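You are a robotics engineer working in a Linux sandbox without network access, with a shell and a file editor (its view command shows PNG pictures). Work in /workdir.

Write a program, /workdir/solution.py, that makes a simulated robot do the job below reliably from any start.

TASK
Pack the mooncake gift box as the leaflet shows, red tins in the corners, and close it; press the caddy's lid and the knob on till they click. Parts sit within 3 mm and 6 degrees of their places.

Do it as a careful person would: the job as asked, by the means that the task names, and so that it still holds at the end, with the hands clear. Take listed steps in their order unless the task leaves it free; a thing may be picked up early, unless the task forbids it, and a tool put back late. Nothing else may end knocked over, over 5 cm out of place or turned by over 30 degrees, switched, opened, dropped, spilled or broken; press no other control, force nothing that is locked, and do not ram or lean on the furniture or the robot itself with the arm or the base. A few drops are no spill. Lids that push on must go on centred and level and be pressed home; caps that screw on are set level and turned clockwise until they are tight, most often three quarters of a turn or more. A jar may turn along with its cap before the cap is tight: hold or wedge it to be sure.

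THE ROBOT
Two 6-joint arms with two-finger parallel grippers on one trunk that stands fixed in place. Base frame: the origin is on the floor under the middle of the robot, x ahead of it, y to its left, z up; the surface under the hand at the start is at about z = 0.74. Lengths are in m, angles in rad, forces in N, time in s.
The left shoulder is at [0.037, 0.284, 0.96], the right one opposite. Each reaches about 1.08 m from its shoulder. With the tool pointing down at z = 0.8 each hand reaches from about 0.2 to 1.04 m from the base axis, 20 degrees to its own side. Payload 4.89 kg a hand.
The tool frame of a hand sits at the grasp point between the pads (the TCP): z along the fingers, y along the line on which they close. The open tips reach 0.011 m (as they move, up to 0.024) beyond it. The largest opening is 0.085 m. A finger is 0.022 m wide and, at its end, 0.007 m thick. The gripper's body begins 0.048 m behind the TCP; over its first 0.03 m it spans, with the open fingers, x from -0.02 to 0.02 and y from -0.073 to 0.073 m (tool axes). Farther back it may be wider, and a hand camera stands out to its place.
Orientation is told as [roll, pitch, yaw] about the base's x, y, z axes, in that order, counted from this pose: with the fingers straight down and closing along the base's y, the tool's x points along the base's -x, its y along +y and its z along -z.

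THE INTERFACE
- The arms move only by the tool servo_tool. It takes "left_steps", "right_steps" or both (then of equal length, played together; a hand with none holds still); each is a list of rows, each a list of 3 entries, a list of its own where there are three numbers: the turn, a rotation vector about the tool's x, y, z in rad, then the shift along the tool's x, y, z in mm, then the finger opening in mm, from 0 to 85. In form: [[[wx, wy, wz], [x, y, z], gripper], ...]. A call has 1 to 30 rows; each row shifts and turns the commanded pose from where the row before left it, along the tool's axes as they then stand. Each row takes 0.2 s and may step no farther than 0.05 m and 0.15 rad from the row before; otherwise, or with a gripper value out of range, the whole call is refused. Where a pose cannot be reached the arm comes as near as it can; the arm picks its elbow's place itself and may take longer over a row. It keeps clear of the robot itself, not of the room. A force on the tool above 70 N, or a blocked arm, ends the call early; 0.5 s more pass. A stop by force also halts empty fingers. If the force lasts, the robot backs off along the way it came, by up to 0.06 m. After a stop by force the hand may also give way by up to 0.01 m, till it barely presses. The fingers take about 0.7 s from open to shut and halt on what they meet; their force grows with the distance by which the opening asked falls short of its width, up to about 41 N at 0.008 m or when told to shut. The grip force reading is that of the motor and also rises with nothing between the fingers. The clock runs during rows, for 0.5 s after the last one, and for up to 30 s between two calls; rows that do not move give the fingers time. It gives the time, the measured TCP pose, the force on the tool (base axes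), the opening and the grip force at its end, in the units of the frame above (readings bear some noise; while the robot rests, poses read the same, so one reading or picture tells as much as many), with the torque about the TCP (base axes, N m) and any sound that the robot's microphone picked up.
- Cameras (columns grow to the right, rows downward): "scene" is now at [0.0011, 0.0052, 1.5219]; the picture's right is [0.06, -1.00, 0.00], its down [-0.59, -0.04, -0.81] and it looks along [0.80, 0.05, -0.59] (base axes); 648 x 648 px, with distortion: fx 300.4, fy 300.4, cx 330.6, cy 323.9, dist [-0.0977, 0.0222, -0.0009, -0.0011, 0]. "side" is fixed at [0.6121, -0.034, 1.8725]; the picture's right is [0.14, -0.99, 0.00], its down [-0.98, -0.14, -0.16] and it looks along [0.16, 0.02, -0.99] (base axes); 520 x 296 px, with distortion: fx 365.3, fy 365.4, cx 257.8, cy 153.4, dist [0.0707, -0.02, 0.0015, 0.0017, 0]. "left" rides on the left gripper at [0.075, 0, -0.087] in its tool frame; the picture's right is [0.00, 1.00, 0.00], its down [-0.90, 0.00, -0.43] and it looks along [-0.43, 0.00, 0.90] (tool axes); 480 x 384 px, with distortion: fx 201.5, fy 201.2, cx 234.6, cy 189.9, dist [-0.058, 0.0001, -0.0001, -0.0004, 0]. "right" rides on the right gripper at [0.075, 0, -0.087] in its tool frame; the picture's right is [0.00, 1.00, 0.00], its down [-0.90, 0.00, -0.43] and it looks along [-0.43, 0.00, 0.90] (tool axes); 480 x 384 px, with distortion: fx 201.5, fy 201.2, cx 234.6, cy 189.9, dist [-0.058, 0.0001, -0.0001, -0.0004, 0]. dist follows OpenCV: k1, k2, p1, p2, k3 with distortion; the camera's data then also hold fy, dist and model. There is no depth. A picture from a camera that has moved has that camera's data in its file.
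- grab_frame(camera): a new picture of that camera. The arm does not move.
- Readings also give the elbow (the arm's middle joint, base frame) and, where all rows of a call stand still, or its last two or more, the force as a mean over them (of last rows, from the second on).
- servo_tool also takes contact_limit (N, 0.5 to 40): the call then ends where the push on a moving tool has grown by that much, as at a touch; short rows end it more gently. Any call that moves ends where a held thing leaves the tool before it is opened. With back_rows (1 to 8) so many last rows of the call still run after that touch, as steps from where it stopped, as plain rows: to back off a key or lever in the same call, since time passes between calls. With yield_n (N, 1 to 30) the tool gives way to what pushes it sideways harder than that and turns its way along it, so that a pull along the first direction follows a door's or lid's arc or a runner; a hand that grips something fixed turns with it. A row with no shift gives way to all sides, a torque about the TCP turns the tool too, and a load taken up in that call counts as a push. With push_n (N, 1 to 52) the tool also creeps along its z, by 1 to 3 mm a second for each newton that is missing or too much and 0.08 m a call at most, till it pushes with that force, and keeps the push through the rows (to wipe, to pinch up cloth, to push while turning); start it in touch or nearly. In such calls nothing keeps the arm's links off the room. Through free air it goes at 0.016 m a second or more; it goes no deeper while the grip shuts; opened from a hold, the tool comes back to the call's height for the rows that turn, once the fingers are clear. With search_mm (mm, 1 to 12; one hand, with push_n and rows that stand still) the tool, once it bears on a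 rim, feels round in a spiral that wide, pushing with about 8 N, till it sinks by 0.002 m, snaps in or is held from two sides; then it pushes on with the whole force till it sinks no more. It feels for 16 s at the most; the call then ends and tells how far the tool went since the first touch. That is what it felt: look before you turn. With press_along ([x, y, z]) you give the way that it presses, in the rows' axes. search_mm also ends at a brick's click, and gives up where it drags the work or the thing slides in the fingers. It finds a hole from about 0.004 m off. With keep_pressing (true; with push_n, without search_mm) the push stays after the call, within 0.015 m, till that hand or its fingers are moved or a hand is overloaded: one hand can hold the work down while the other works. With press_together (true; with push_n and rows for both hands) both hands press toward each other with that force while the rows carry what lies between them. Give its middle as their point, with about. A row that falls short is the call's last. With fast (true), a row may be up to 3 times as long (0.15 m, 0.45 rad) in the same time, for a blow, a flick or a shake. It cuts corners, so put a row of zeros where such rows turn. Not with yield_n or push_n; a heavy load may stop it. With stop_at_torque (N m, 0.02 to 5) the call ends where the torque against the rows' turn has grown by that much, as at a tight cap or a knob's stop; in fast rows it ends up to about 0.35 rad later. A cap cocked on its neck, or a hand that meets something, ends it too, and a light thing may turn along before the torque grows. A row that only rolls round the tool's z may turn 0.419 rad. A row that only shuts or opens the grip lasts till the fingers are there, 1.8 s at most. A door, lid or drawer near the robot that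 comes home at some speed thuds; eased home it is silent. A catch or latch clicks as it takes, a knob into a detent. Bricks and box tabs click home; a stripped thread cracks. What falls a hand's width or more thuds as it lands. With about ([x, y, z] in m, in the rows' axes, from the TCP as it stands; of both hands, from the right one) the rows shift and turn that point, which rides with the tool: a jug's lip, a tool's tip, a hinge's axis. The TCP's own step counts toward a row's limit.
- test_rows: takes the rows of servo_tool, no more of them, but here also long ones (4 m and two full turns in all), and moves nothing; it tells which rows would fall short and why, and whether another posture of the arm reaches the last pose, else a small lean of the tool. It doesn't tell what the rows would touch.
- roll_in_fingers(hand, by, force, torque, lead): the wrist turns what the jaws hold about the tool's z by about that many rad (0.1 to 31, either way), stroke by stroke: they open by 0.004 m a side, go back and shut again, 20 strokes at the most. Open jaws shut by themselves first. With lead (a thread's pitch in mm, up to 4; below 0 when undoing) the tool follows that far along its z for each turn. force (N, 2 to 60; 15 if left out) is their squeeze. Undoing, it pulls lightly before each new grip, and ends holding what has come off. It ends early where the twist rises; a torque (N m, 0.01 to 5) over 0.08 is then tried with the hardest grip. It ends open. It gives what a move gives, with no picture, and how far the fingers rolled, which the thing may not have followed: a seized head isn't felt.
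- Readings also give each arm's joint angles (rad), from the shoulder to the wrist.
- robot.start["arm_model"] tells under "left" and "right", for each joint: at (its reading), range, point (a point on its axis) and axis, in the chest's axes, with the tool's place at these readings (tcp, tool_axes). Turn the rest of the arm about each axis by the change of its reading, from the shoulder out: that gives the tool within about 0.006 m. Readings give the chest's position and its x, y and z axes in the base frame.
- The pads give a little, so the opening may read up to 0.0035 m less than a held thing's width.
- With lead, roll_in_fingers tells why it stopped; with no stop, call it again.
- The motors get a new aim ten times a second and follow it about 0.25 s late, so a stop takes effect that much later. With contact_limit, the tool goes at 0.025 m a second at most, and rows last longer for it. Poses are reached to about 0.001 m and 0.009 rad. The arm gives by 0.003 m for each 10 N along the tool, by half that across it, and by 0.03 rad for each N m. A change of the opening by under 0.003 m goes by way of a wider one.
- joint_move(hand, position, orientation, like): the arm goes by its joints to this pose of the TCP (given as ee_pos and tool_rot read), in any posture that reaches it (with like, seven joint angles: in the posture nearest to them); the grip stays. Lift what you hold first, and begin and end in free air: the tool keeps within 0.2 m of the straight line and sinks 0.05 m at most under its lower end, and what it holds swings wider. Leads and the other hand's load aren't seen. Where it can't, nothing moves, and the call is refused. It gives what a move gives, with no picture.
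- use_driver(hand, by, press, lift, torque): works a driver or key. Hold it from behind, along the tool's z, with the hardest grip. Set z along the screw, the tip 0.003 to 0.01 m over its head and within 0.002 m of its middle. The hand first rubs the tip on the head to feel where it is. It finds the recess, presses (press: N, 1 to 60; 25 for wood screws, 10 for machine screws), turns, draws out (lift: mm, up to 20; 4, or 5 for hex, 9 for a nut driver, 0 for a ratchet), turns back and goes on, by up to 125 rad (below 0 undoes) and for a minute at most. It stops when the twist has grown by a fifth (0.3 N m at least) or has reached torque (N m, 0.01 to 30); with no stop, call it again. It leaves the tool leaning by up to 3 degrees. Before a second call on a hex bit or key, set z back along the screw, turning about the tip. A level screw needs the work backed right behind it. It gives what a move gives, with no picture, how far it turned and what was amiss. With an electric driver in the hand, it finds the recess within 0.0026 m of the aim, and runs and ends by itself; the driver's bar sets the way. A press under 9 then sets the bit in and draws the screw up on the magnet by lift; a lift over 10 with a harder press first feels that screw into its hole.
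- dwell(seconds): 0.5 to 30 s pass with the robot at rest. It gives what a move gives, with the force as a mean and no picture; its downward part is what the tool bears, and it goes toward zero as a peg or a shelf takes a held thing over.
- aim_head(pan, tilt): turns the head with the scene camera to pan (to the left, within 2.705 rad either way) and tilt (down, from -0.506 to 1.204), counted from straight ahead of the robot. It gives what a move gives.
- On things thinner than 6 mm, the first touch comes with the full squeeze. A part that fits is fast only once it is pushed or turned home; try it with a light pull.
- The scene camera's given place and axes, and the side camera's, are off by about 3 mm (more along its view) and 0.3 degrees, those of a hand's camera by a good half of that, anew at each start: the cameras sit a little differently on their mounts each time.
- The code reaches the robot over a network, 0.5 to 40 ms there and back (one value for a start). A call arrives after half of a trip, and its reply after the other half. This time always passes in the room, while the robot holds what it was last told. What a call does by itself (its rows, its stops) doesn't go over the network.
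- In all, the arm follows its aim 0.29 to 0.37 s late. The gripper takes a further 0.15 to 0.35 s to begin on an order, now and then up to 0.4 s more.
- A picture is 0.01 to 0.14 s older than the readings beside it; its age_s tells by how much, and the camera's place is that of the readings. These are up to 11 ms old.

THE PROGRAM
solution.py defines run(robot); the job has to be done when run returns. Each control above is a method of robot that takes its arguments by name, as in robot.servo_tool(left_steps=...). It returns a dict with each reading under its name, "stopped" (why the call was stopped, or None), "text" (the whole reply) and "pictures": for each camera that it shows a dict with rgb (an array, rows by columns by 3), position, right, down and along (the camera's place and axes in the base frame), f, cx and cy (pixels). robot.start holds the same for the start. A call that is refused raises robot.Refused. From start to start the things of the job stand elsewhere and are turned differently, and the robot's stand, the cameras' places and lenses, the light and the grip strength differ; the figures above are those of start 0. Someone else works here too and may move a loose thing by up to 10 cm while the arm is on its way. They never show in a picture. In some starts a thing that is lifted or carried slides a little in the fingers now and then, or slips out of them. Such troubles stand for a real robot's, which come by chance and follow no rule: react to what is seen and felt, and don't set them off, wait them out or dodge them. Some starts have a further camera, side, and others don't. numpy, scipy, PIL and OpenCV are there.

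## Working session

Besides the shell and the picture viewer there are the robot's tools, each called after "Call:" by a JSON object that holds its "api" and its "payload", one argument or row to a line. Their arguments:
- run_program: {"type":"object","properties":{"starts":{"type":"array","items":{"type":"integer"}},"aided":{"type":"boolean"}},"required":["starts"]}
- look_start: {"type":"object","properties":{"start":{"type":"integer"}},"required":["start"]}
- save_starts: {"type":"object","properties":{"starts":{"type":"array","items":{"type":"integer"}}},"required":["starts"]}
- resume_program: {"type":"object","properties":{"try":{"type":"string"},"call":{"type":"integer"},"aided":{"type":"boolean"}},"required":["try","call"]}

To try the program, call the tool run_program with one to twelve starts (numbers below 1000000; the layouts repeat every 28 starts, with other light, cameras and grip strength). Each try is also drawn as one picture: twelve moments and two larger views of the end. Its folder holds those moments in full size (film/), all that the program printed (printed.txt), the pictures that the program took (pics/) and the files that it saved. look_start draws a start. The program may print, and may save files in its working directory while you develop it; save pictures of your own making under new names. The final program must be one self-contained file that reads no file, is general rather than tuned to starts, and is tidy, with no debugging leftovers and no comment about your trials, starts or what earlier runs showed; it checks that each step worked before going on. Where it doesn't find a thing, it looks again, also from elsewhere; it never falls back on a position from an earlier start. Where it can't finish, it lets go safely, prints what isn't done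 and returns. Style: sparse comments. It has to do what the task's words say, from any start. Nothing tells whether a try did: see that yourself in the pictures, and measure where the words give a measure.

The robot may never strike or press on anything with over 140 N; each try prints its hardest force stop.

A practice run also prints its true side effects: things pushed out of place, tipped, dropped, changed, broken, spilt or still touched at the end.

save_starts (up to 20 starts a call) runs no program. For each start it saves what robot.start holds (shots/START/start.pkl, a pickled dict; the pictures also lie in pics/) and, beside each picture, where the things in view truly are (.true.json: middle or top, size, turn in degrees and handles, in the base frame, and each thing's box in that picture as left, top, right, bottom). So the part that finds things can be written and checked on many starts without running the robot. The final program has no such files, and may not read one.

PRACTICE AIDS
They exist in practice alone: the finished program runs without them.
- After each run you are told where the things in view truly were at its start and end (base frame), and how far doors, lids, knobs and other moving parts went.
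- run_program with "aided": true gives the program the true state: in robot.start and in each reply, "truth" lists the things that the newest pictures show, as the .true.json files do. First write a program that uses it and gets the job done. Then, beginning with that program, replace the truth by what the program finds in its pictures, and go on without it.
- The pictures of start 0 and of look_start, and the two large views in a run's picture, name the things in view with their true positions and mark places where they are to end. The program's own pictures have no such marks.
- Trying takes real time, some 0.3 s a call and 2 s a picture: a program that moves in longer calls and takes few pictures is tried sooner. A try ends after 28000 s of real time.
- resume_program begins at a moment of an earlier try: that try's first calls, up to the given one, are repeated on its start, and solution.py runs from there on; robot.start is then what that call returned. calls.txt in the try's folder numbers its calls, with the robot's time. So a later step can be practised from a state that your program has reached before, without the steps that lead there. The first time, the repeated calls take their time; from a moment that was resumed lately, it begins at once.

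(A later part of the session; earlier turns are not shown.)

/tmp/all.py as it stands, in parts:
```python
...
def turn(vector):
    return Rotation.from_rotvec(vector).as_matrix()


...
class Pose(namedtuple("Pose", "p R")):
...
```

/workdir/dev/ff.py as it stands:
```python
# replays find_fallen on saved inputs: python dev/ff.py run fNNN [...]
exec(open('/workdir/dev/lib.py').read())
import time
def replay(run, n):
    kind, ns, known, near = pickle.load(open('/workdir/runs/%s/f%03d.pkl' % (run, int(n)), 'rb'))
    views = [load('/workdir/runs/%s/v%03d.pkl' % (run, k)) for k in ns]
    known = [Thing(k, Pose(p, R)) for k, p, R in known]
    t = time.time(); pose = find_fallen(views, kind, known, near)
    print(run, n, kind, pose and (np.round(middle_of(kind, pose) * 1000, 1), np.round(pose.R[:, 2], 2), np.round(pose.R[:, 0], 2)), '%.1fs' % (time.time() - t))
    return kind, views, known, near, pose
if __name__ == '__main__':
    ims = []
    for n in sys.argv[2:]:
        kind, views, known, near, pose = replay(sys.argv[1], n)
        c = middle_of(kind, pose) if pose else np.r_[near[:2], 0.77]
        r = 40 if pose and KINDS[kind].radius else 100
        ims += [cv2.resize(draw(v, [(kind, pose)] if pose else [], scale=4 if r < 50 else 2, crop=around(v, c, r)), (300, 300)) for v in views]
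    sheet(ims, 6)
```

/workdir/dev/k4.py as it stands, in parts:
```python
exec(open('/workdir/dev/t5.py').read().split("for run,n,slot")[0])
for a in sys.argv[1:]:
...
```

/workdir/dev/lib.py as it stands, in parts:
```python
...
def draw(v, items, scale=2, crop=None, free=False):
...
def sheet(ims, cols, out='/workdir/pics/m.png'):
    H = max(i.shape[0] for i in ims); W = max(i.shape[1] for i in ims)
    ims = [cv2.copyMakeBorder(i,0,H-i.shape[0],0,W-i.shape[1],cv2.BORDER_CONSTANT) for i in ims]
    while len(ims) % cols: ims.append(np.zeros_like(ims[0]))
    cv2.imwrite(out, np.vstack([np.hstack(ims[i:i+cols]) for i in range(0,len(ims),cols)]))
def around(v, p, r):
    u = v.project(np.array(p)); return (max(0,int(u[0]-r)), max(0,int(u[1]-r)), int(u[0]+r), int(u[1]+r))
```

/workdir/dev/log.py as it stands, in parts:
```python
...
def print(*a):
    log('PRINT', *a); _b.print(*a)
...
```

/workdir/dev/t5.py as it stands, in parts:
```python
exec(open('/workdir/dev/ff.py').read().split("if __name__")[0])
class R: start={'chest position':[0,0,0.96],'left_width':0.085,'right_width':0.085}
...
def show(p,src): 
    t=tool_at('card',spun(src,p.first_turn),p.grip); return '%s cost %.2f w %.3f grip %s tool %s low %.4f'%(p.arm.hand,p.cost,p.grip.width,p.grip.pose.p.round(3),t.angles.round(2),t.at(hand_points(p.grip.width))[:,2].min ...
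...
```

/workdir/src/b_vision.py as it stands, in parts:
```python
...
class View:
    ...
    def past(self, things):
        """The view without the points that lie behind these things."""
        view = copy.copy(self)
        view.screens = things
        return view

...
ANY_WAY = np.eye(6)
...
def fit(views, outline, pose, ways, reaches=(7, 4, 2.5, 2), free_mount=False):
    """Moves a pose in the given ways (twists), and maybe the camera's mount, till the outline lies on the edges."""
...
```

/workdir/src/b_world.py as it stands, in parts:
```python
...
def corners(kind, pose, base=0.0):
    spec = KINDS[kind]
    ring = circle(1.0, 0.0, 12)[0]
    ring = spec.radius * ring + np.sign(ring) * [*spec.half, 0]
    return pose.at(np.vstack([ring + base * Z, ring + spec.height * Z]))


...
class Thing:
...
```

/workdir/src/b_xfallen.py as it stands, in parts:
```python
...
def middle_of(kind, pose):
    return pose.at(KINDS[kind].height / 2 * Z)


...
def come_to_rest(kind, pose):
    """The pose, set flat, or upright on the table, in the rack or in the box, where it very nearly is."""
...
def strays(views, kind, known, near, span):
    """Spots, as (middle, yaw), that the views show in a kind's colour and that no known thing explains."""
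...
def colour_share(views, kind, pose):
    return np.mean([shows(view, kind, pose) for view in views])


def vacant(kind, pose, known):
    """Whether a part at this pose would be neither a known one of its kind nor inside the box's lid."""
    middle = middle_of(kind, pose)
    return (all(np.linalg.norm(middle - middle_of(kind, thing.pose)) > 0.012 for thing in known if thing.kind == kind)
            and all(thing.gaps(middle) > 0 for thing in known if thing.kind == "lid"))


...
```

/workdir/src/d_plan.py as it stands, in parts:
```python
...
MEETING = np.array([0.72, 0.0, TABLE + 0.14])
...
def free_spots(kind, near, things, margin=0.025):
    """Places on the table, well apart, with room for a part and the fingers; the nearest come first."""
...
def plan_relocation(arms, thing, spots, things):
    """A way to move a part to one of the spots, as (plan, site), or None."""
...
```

View /workdir/pics/m198.png

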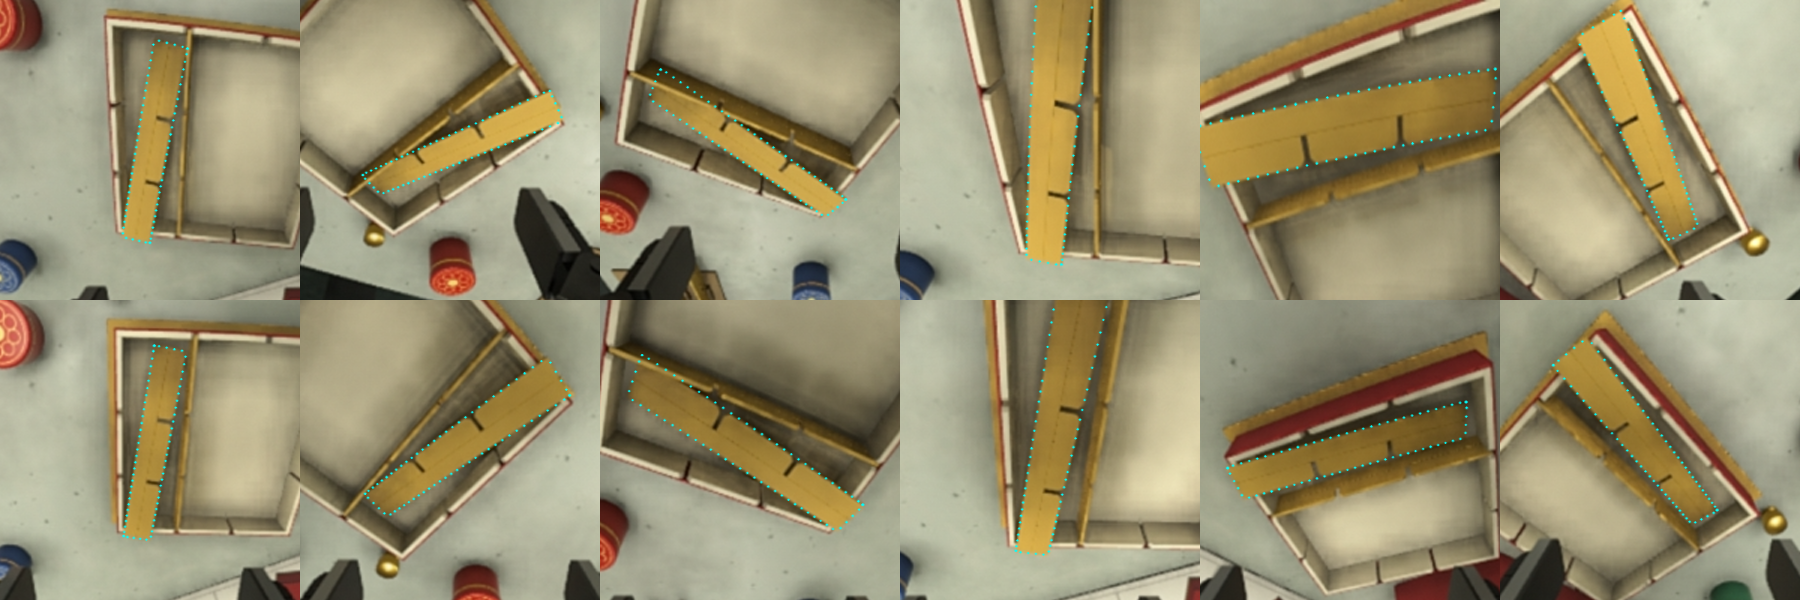

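View /workdir/pics/m200.png

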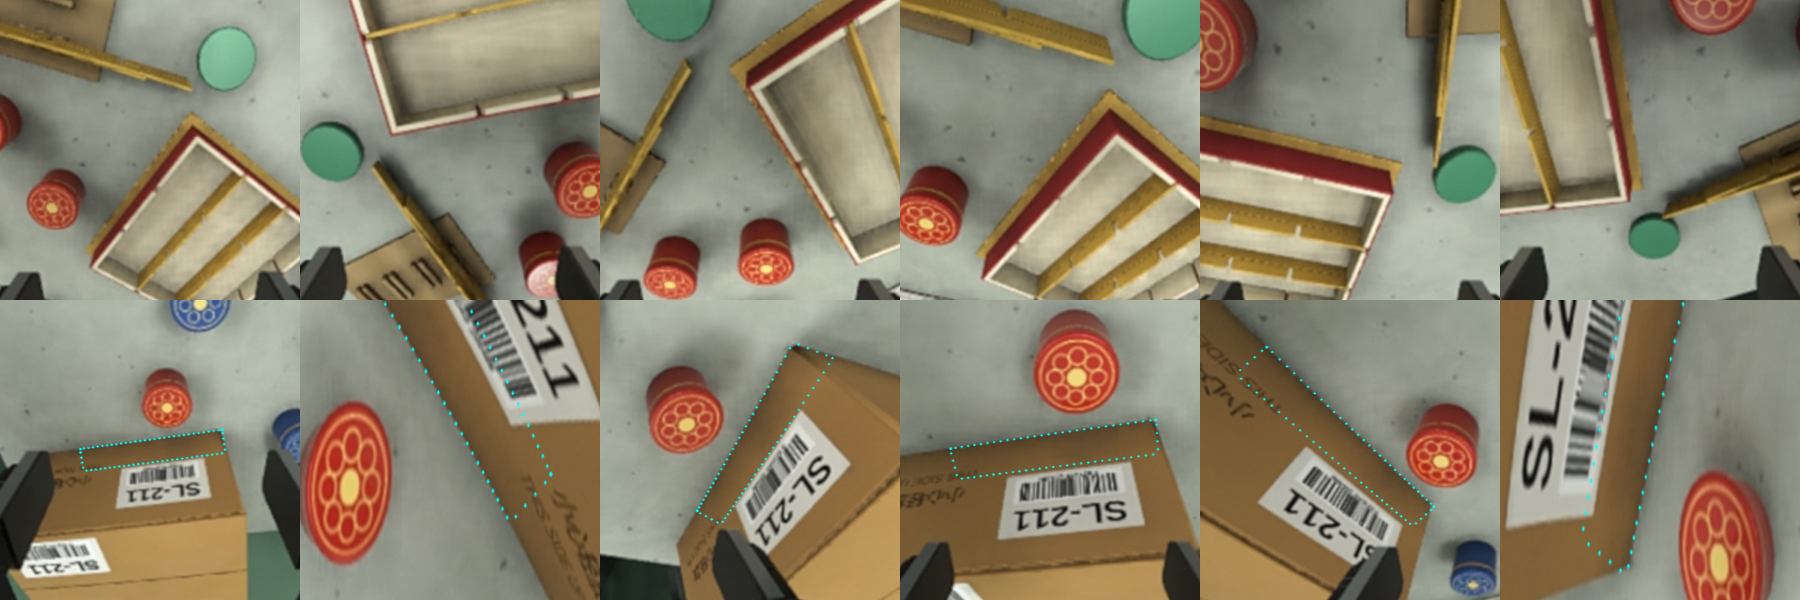

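```bash
cd /workdir; cat dev/lib.py dev/t5.py | head -90; cat src/c_arm.py; cat > dev/u1.py <<'E'
exec(open('/workdir/dev/ff.py').read().split("if __name__")[0])
kind, views, known, near, pose = replay('036_start200', 39)
for t in known:
    if t.kind in ('card','rack'): print(t.kind, t.pose.p.round(3), t.pose.yaw)
print([(m.round(3), round(y,2)) for m,y in strays(views, kind, known, near, 0.24)])
c=np.array([0.756,-0.227,0.766])
ims=[cv2.resize(draw(v, [(t.kind,t.pose) for t in known if t.kind=='card'], scale=3, crop=around(v,c,110)),(600,600)) for v in views]
sheet(ims,3)
E
python dev/u1.py
```

```text
import sys, pickle, glob, os, json
os.environ['OMP_NUM_THREADS']='1'
import numpy as np
np.set_printoptions(suppress=True, linewidth=200, precision=4)
_src = ''.join(open(f).read() for f in sorted(glob.glob('/workdir/src/*.py')))
exec(compile(_src, 'sol', 'exec'))
def load(path, lens=None, grey=None):
    d = pickle.load(open(path,'rb')); cam = list(d['pictures'])[0]; pic = d['pictures'][cam]
    if pic['rgb'].ndim < 3: pic['rgb'] = cv2.imdecode(pic['rgb'], 1)
    r,p,y = d[cam+'_tool_rot']; T = Pose.tool(d[cam+'_ee_pos'], y, -p, r)
    if lens is None: lens = Pose(*d['lens']) if 'lens' in d else T.inverse() @ eye_of(pic)
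    if grey is None: grey = d['grey'] if 'grey' in d else grey_of(pic)
    v = View(pic, T, lens, d.get(cam+'_width', 0.085), grey); v.d = d; v.cam = cam; v.name = os.path.basename(path)[:-4]; v.path = path
    return v
def draw(v, items, scale=2, crop=None, free=False):
    im = v.picture['rgb'][..., ::-1].copy()
    if free: im[v.free == 0] = im[v.free == 0]//2 + np.array([60,0,60],np.uint8)
    im = cv2.resize(im, None, fx=scale, fy=scale, interpolation=cv2.INTER_CUBIC)
    for outline, pose in items:
        if isinstance(outline, str): outline = KINDS[outline].outline
        for colour, P, T, I in outline(pose.local(v.eye.p)):
            if len(P):
                for u in v.project(pose.at(P)):
                    cv2.circle(im, tuple(np.round(((u+0.5)*scale-0.5)*8).astype(int)), 8, (255,255,0), -1, cv2.LINE_AA, 3)
    if crop: im = im[int(crop[1]*scale):int(crop[3]*scale), int(crop[0]*scale):int(crop[2]*scale)]
    return im
def sheet(ims, cols, out='/workdir/pics/m.png'):
    H = max(i.shape[0] for i in ims); W = max(i.shape[1] for i in ims)
    ims = [cv2.copyMakeBorder(i,0,H-i.shape[0],0,W-i.shape[1],cv2.BORDER_CONSTANT) for i in ims]
    while len(ims) % cols: ims.append(np.zeros_like(ims[0]))
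    cv2.imwrite(out, np.vstack([np.hstack(ims[i:i+cols]) for i in range(0,len(ims),cols)]))
def around(v, p, r):
    u = v.project(np.array(p)); return (max(0,int(u[0]-r)), max(0,int(u[1]-r)), int(u[0]+r), int(u[1]+r))
exec(open('/workdir/dev/ff.py').read().split("if __name__")[0])
class R: start={'chest position':[0,0,0.96],'left_width':0.085,'right_width':0.085}
arms=[Arm(R,'left'),Arm(R,'right')]
def show(p,src): 
    t=tool_at('card',spun(src,p.first_turn),p.grip); return '%s cost %.2f w %.3f grip %s tool %s low %.4f'%(p.arm.hand,p.cost,p.grip.width,p.grip.pose.p.round(3),t.angles.round(2),t.at(hand_points(p.grip.width))[:,2].min())
for run,n,slot in (('025_start29',29,0),('025_start29',36,0),('025_start33',29,0),('025_start36',35,0),('026_start29',29,0),('026_start33',41,0),('027_start29',29,0),('027_start29',35,0),('027_start33',29,0),('027_start37',29,0),('027_start37',35,0)):
    kind,views,known,near,pose=replay(run,n)
    box=[t for t in known if t.kind=='box'][0]; seat=box.pose@SLOTS[slot].seat
    card=come_to_rest('card',pose)
    if slot>1 and card.lean>0.01: card=flipped('card',card)
    t=time.time(); h=plan_handover(arms,card,seat,known); print(' handover',h and (show(h[0],card),show(h[1],h[2])),time.time()-t)
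    t=time.time(); d=plan_push(arms,card,known); print(' drag',d and (d[0].hand,d[1].p,d[1].angles,d[2]),time.time()-t)
    th=Thing('card',card); spots=free_spots('card',MEETING,known+[th])[:6]
    t=time.time(); f=plan_relocation(arms,th,spots,known); print(' reloc',f and (show(f[0],card),f[1].p.round(3),f[1].lean),time.time()-t)


# ---------------------------------------------------------------- arms

WIDE, REACH = 0.085, 0.805
STEP, ANGLE_STEP = 0.001, np.radians(0.5)


class Setback(Exception):
    """A step did not go as planned."""


class Arm:
    def __init__(self, robot, hand):
        self.robot, self.hand = robot, hand
        self.side = 1 if hand == "left" else -1
        self.base = np.array(robot.start["chest position"]) + [0.06, 0.42 * self.side, 0.0]
        self.reply = robot.start
        self.opening = min(WIDE, self.width)
        self.grey = self.lens = None
        self.parked = False
        self.misses = []

    @property
    def pose(self):
        roll, pitch, yaw = self.reply[self.hand + "_tool_rot"]
        return Pose.tool(self.reply[self.hand + "_ee_pos"], yaw, -pitch, roll)

    @property
    def width(self):
        return self.reply[self.hand + "_width"]

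    @property
    def force(self):
        return np.array(self.reply[self.hand + "_wrist_force"])

    @property
    def torque(self):
        return np.array(self.reply[self.hand + "_ft_torque"])

    @property
    def clicked(self):
        return any(word in line for line in self.reply["text"].splitlines() if line.startswith("heard")
                   for word in ("snap", "click"))

    def bearing(self, point):
        return float(np.arctan2(*(point - self.base)[1::-1]))

    def forearm_end(self, pose):
        """Where the forearm ends for this pose, counted from the shoulder."""
        wrist = pose.p - 0.242 * pose.R[:, 2] - self.base
        azimuth = np.arctan2(wrist[1], wrist[0]) + self.side * np.arcsin(0.134 / max(np.hypot(*wrist[:2]), 0.134))
        across = heading(azimuth + np.pi / 2)
        link = np.cross(pose.R[:, 2], across)
        return wrist - 0.1 * link / np.linalg.norm(link) + self.side * 0.134 * across

    def stretch(self, pose):
        return float(np.linalg.norm(self.forearm_end(pose)))

    def strain(self, pose):
        """How awkward a pose is for the arm; infinite where it can't be taken."""
        end, twist = self.forearm_end(pose), abs(wrap(pose.angles[0] - self.bearing(pose.p)))
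        stretch = np.linalg.norm(end)
        if twist > 2.7 or stretch > REACH or self.base[2] + end[2] < TABLE + 0.115:
            return np.inf
        tried = sum(apart(miss.p, pose.p) < 0.02 and abs(miss.R[:, 1] @ pose.R[:, 1]) > 0.95 for miss in self.misses)
        return 0.06 * twist + 8 * max(stretch - REACH + 0.012, 0) + tried

    def drawn_in(self, pose):
        while self.stretch(pose) > REACH:
            pose = pose.shifted(-0.005 * heading(self.bearing(pose.p)))
        return pose

    def way(self, goals, stride=0.04, swing=0.13):
        """Evenly spaced poses from the present one through the goals."""
        poses = [self.pose]
        for goal in goals:
            here = poses[-1]
            first, last = here.angles, goal.angles
            for angles, pose in ((first, here), (last, goal)):
                angles[0] = self.bearing(pose.p) + wrap(angles[0] - self.bearing(pose.p))
            yaw, tilt, roll = abs(last - first)
            count = int(max(np.linalg.norm(goal.p - here.p) / stride, np.hypot(yaw + roll, tilt) / swing)) + 1
            steps = np.linspace(np.r_[here.p, first], np.r_[goal.p, last], count + 1)[1:]
            poses += [Pose.tool(step[:3], *step[3:]) for step in steps]
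        return poses

    def route(self, *goals):
        """Poses that lead through the goals, drawn in where they would be out of reach."""
        return [self.drawn_in(pose) for pose in self.way(goals)[1:]]

    def rows(self, goals, stride=0.04, swing=0.13):
        poses = self.way(goals, stride, swing)
        return [[rotvec(here.R.T @ there.R).tolist(), (1000 * here.local(there.p)).tolist(), 1000 * self.opening]
                for here, there in zip(poses, poses[1:])]

    def still(self, count):
        return [[[0.0] * 3, [0.0] * 3, 1000 * self.opening]] * count

    def play(self, rows, **options):
        """Plays the rows; returns why they were stopped, or None."""
        for first in range(0, len(rows), 30):
            try:
                self.reply = self.robot.servo_tool(**{self.hand + "_steps": rows[first:first + 30]}, **options)
            except self.robot.Refused as refusal:
                raise Setback(f"a move was refused ({refusal})") from None
            if self.reply["stopped"]:
                break
        return self.reply["stopped"]

    def go(self, *goals, stride=0.04, rest=2):
        return self.play(self.rows(goals, stride) + self.still(rest))

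    def settle(self, goal):
        """Steps the aim, which moves in whole millimetres and half degrees, to the nearest it gets to the goal."""
        for _ in range(3):
            here = self.pose
            shift = np.round((goal.p - here.p) / STEP) * STEP
            spin = np.round(rotvec(goal.R @ here.R.T) / ANGLE_STEP) * ANGLE_STEP
            if not shift.any() and not spin.any():
                break
            self.go(here.moved(np.r_[shift, spin]), rest=3)

    def feel(self, by, limit, stride=0.003):
        """Moves by this much; returns whether a push of this size stopped it."""
        return bool(self.play(self.rows([self.pose.shifted(by)], stride), contact_limit=limit))

    def grip(self, opening):
        self.opening = float(np.clip(opening, 0.0, WIDE))
        self.play(self.still(1))
        return self.width

    def snap(self):
        picture = self.robot.grab_frame(camera=self.hand)["pictures"][self.hand]
        if self.lens is None:
            self.grey, self.lens = grey_of(picture), self.pose.inverse() @ eye_of(picture)
        return View(picture, self.pose, self.lens, self.width, self.grey)
036_start200 39 card None 2.1s
card [ 0.76  -0.266  0.745] 1.6207136960380382
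rack [ 0.705 -0.27   0.745] 1.6202647622869044
card [ 0.89  -0.088  0.747] -0.2940488429948648
card [ 0.907 -0.033  0.747] -0.2940488429948648
[(array([ 0.967, -0.375,  0.823]), np.float64(3.12)), (array([ 1.042, -0.378,  0.823]), np.float64(0.0)), (array([ 1.   , -0.378,  0.823]), np.float64(0.0))]
```

View /workdir/pics/m.png

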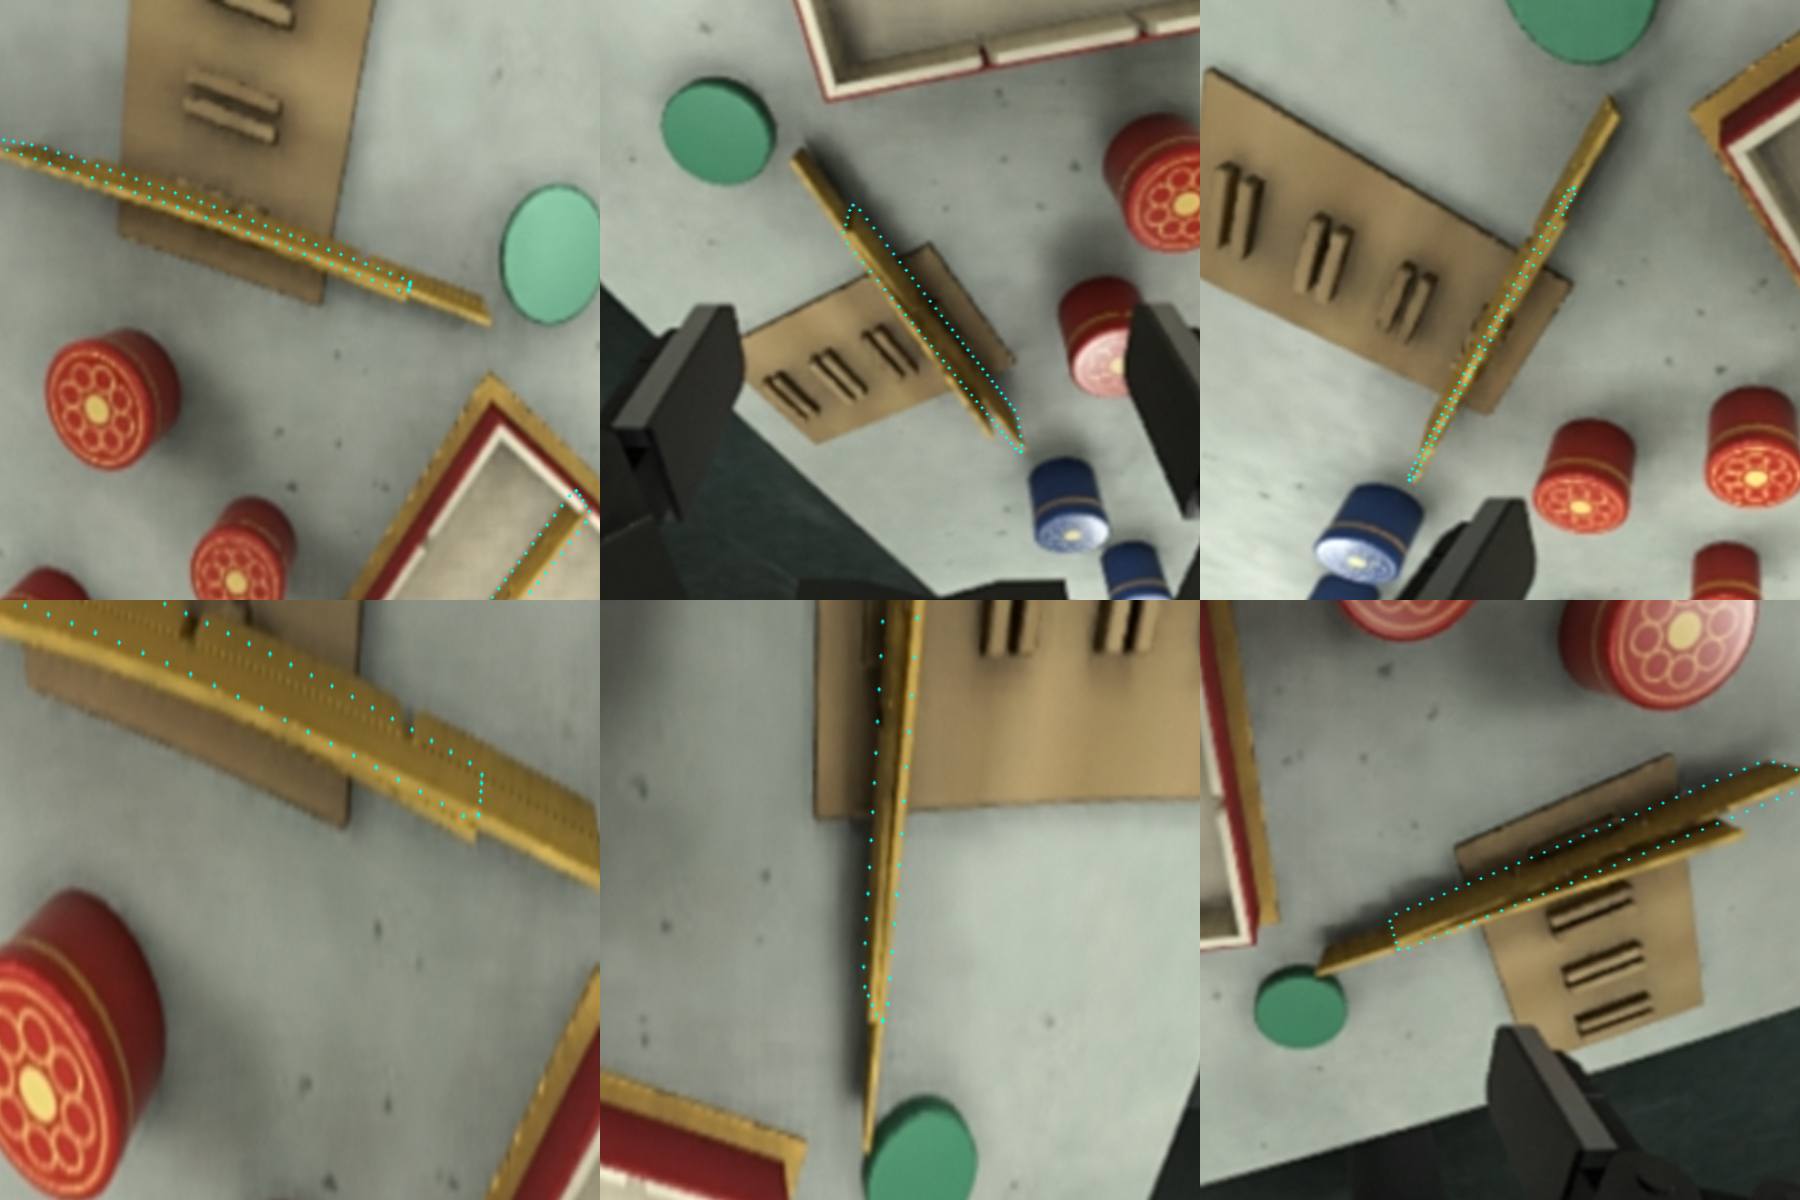

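```bash
cd /workdir; cat > dev/u1.py <<'E'
exec(open('/workdir/dev/t5.py').read().split("for run,n,slot")[0])
kind, views, known, near, pose = replay('036_start200', 39)
out=[]
for t in known:
    if t.kind=='card' and t.stands:
        screened=[v.past([t]) for v in views]
        for side,along in itertools.product((1,-1),(-0.04,0,0.04)):
            g=t.pose@Pose(np.array([along,side*0.008,0.004]),turn(side*0.2*X))
            p=fit(screened,card_outline,g,ANY_WAY,(10,10,10,7)).pose
            p,sup,seen=fit(screened,card_outline,p,ANY_WAY,(7,5,4,2.5,2))
            print(side,along,(middle_of('card',p)*1000).round(1),p.R[:,2].round(2),p.R[:,0].round(2),'%.2f %.2f'%(sup,seen),vacant('card',p,known),colour_share(views,'card',p), corners('card',p)[:,2].min())
            if vacant('card',p,known): out.append((sup,p))
p=max(out,key=lambda a:a[0])[1]
th=Thing('card',come_to_rest('card',p)); spots=free_spots('card',MEETING,known+[th])[:6]
f=plan_relocation(arms,th,spots,known); print(' reloc',f and (show(f[0],th.pose),f[1].p.round(3),f[1].lean))
c=np.array([0.756,-0.227,0.766])
ims=[cv2.resize(draw(v, [('card',p)], scale=3, crop=around(v,c,110)),(500,500)) for v in views]
sheet(ims,3)
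E
python dev/u1.py; grep -n "def past" -A22 src/b_vision.py; grep -n "def fit" -A45 src/b_vision.py
```

```text
036_start200 39 card None 2.0s
1 -0.04 [ 760.8 -304.8  777. ] [0.18 0.14 0.97] [-0.05  0.99 -0.13] 0.57 0.97 True 0.7787878787878787 0.7512261359332684
1 0 [ 757.8 -249.   769.4] [0.18 0.14 0.97] [-0.05  0.99 -0.13] 0.73 1.00 True 0.9500000000000001 0.7436406134895959
1 0.04 [ 756.6 -228.1  766.4] [0.18 0.14 0.97] [-0.06  0.99 -0.13] 0.90 1.00 True 1.0 0.7410298237488048
-1 -0.04 [ 763.3 -299.   775.7] [-0.03  0.12  0.99] [-0.05  0.99 -0.12] 0.51 1.00 True 0.8120772946859903 0.7506436727969459
-1 0 [ 761.9 -267.1  771.9] [-0.03  0.11  0.99] [-0.05  0.99 -0.11] 0.60 1.00 True 0.8986590038314176 0.7479986762841123
-1 0.04 [ 756.6 -228.1  766.4] [0.18 0.14 0.97] [-0.06  0.99 -0.13] 0.90 1.00 True 1.0 0.7410312885197551
 reloc ('right cost 0.66 w 0.002 grip [-0.08   0.     0.036] tool [-1.52  0.13 -0.19] low 0.7517', array([0.713, 0.04 , 0.741]), 0.5000000000000001)
106:    def past(self, things):
107-        """The view without the points that lie behind these things."""
108-        view = copy.copy(self)
109-        view.screens = things
110-        return view
111-
112-    def edges(self, colour, points, along, inward, reach):
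113-        """Finds the colour's edge near each point: pixels, normals, offsets along them, and which were found."""
114-        uv = self.project(points)
115-        tangent = self.project(points + 1e-4 * along) - uv
116-        tangent /= np.linalg.norm(tangent, axis=1, keepdims=True) + 1e-12
117-        normal = tangent[:, ::-1] * [-1, 1]
118-        normal *= np.sign(np.sum((self.project(points + 1e-4 * inward) - uv) * normal, 1))[:, None]
119-        steps = np.arange(-reach - 2, reach + 2.01, 0.25)
120-        line = uv[:, None] + steps[:, None] * normal[:, None]
121-        profile = sum(sample(self.maps[colour], line + side * tangent[:, None]) for side in (-0.8, 0, 0.8)) / 3
122-        slope = 4 * gaussian_filter1d(profile, 2.0, axis=1, order=1)
123-        before, here, after = slope[:, 7:-9], slope[:, 8:-8], slope[:, 9:-7]
124-        peaks = np.where((here >= before) & (here > after), here, 0)
125-        best = np.arange(len(uv)), np.argmax(peaks * np.exp(-0.5 * (steps[8:-8] / reach) ** 2), 1)
126-        bend = np.minimum(before[best] - 2 * here[best] + after[best], -1e-9)
127-        offset = steps[8:-8][best[1]] + 0.125 * np.clip((before[best] - after[best]) / bend, -2, 2)
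128-        return uv, normal, offset, peaks[best] > 0.025
257:def fit(views, outline, pose, ways, reaches=(7, 4, 2.5, 2), free_mount=False):
258-    """Moves a pose in the given ways (twists), and maybe the camera's mount, till the outline lies on the edges."""
259-    support = seen = 0.0
260-    stiffness = [3.0 if way[3:].any() else 2e3 for way in ways] + free_mount * [2e3] * 6
261-    for reach in reaches:
262-        rows, offsets, hits, shares = [], [], [], []
263-        for view in views:
264-            found = measure(view, outline, pose, reach)
265-            if found:
266-                points, uv, normal, offset, hit, share = found
267-                shifts = [way[:3] + np.cross(way[3:], points - pose.p) for way in ways]
268-                if free_mount:
269-                    shifts += [-axis for axis in view.eye.R.T]
270-                    shifts += [np.cross(points - view.eye.p, axis) for axis in view.eye.R.T]
271-                rows.append(np.stack([np.sum((view.project(points + 1e-5 * s) - uv) * normal, 1) / 1e-5
272-                                      for s in shifts], 1))
273-                offsets.append(offset), hits.append(hit), shares.append(share)
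274-        if not rows or np.concatenate(hits).sum() < 8:
275-            return Fit(pose, 0.0, 0.0)
276-        jacobian, offset, hit = np.vstack(rows), np.concatenate(offsets), np.concatenate(hits)
277-        step = robust_solve(jacobian[hit], offset[hit], max(0.9, reach / 2.5), stiffness)
278-        pose = pose.moved(step[:len(ways)] @ ways)
279-        for view in views if free_mount else []:
280-            view.eye = view.eye @ Pose(step[-6:-3], turn(step[-3:]))
281-        support, seen = float(np.mean(hit & (abs(offset - jacobian @ step) < 1.0))), max(shares)
282-    return Fit(pose, support, seen)
```

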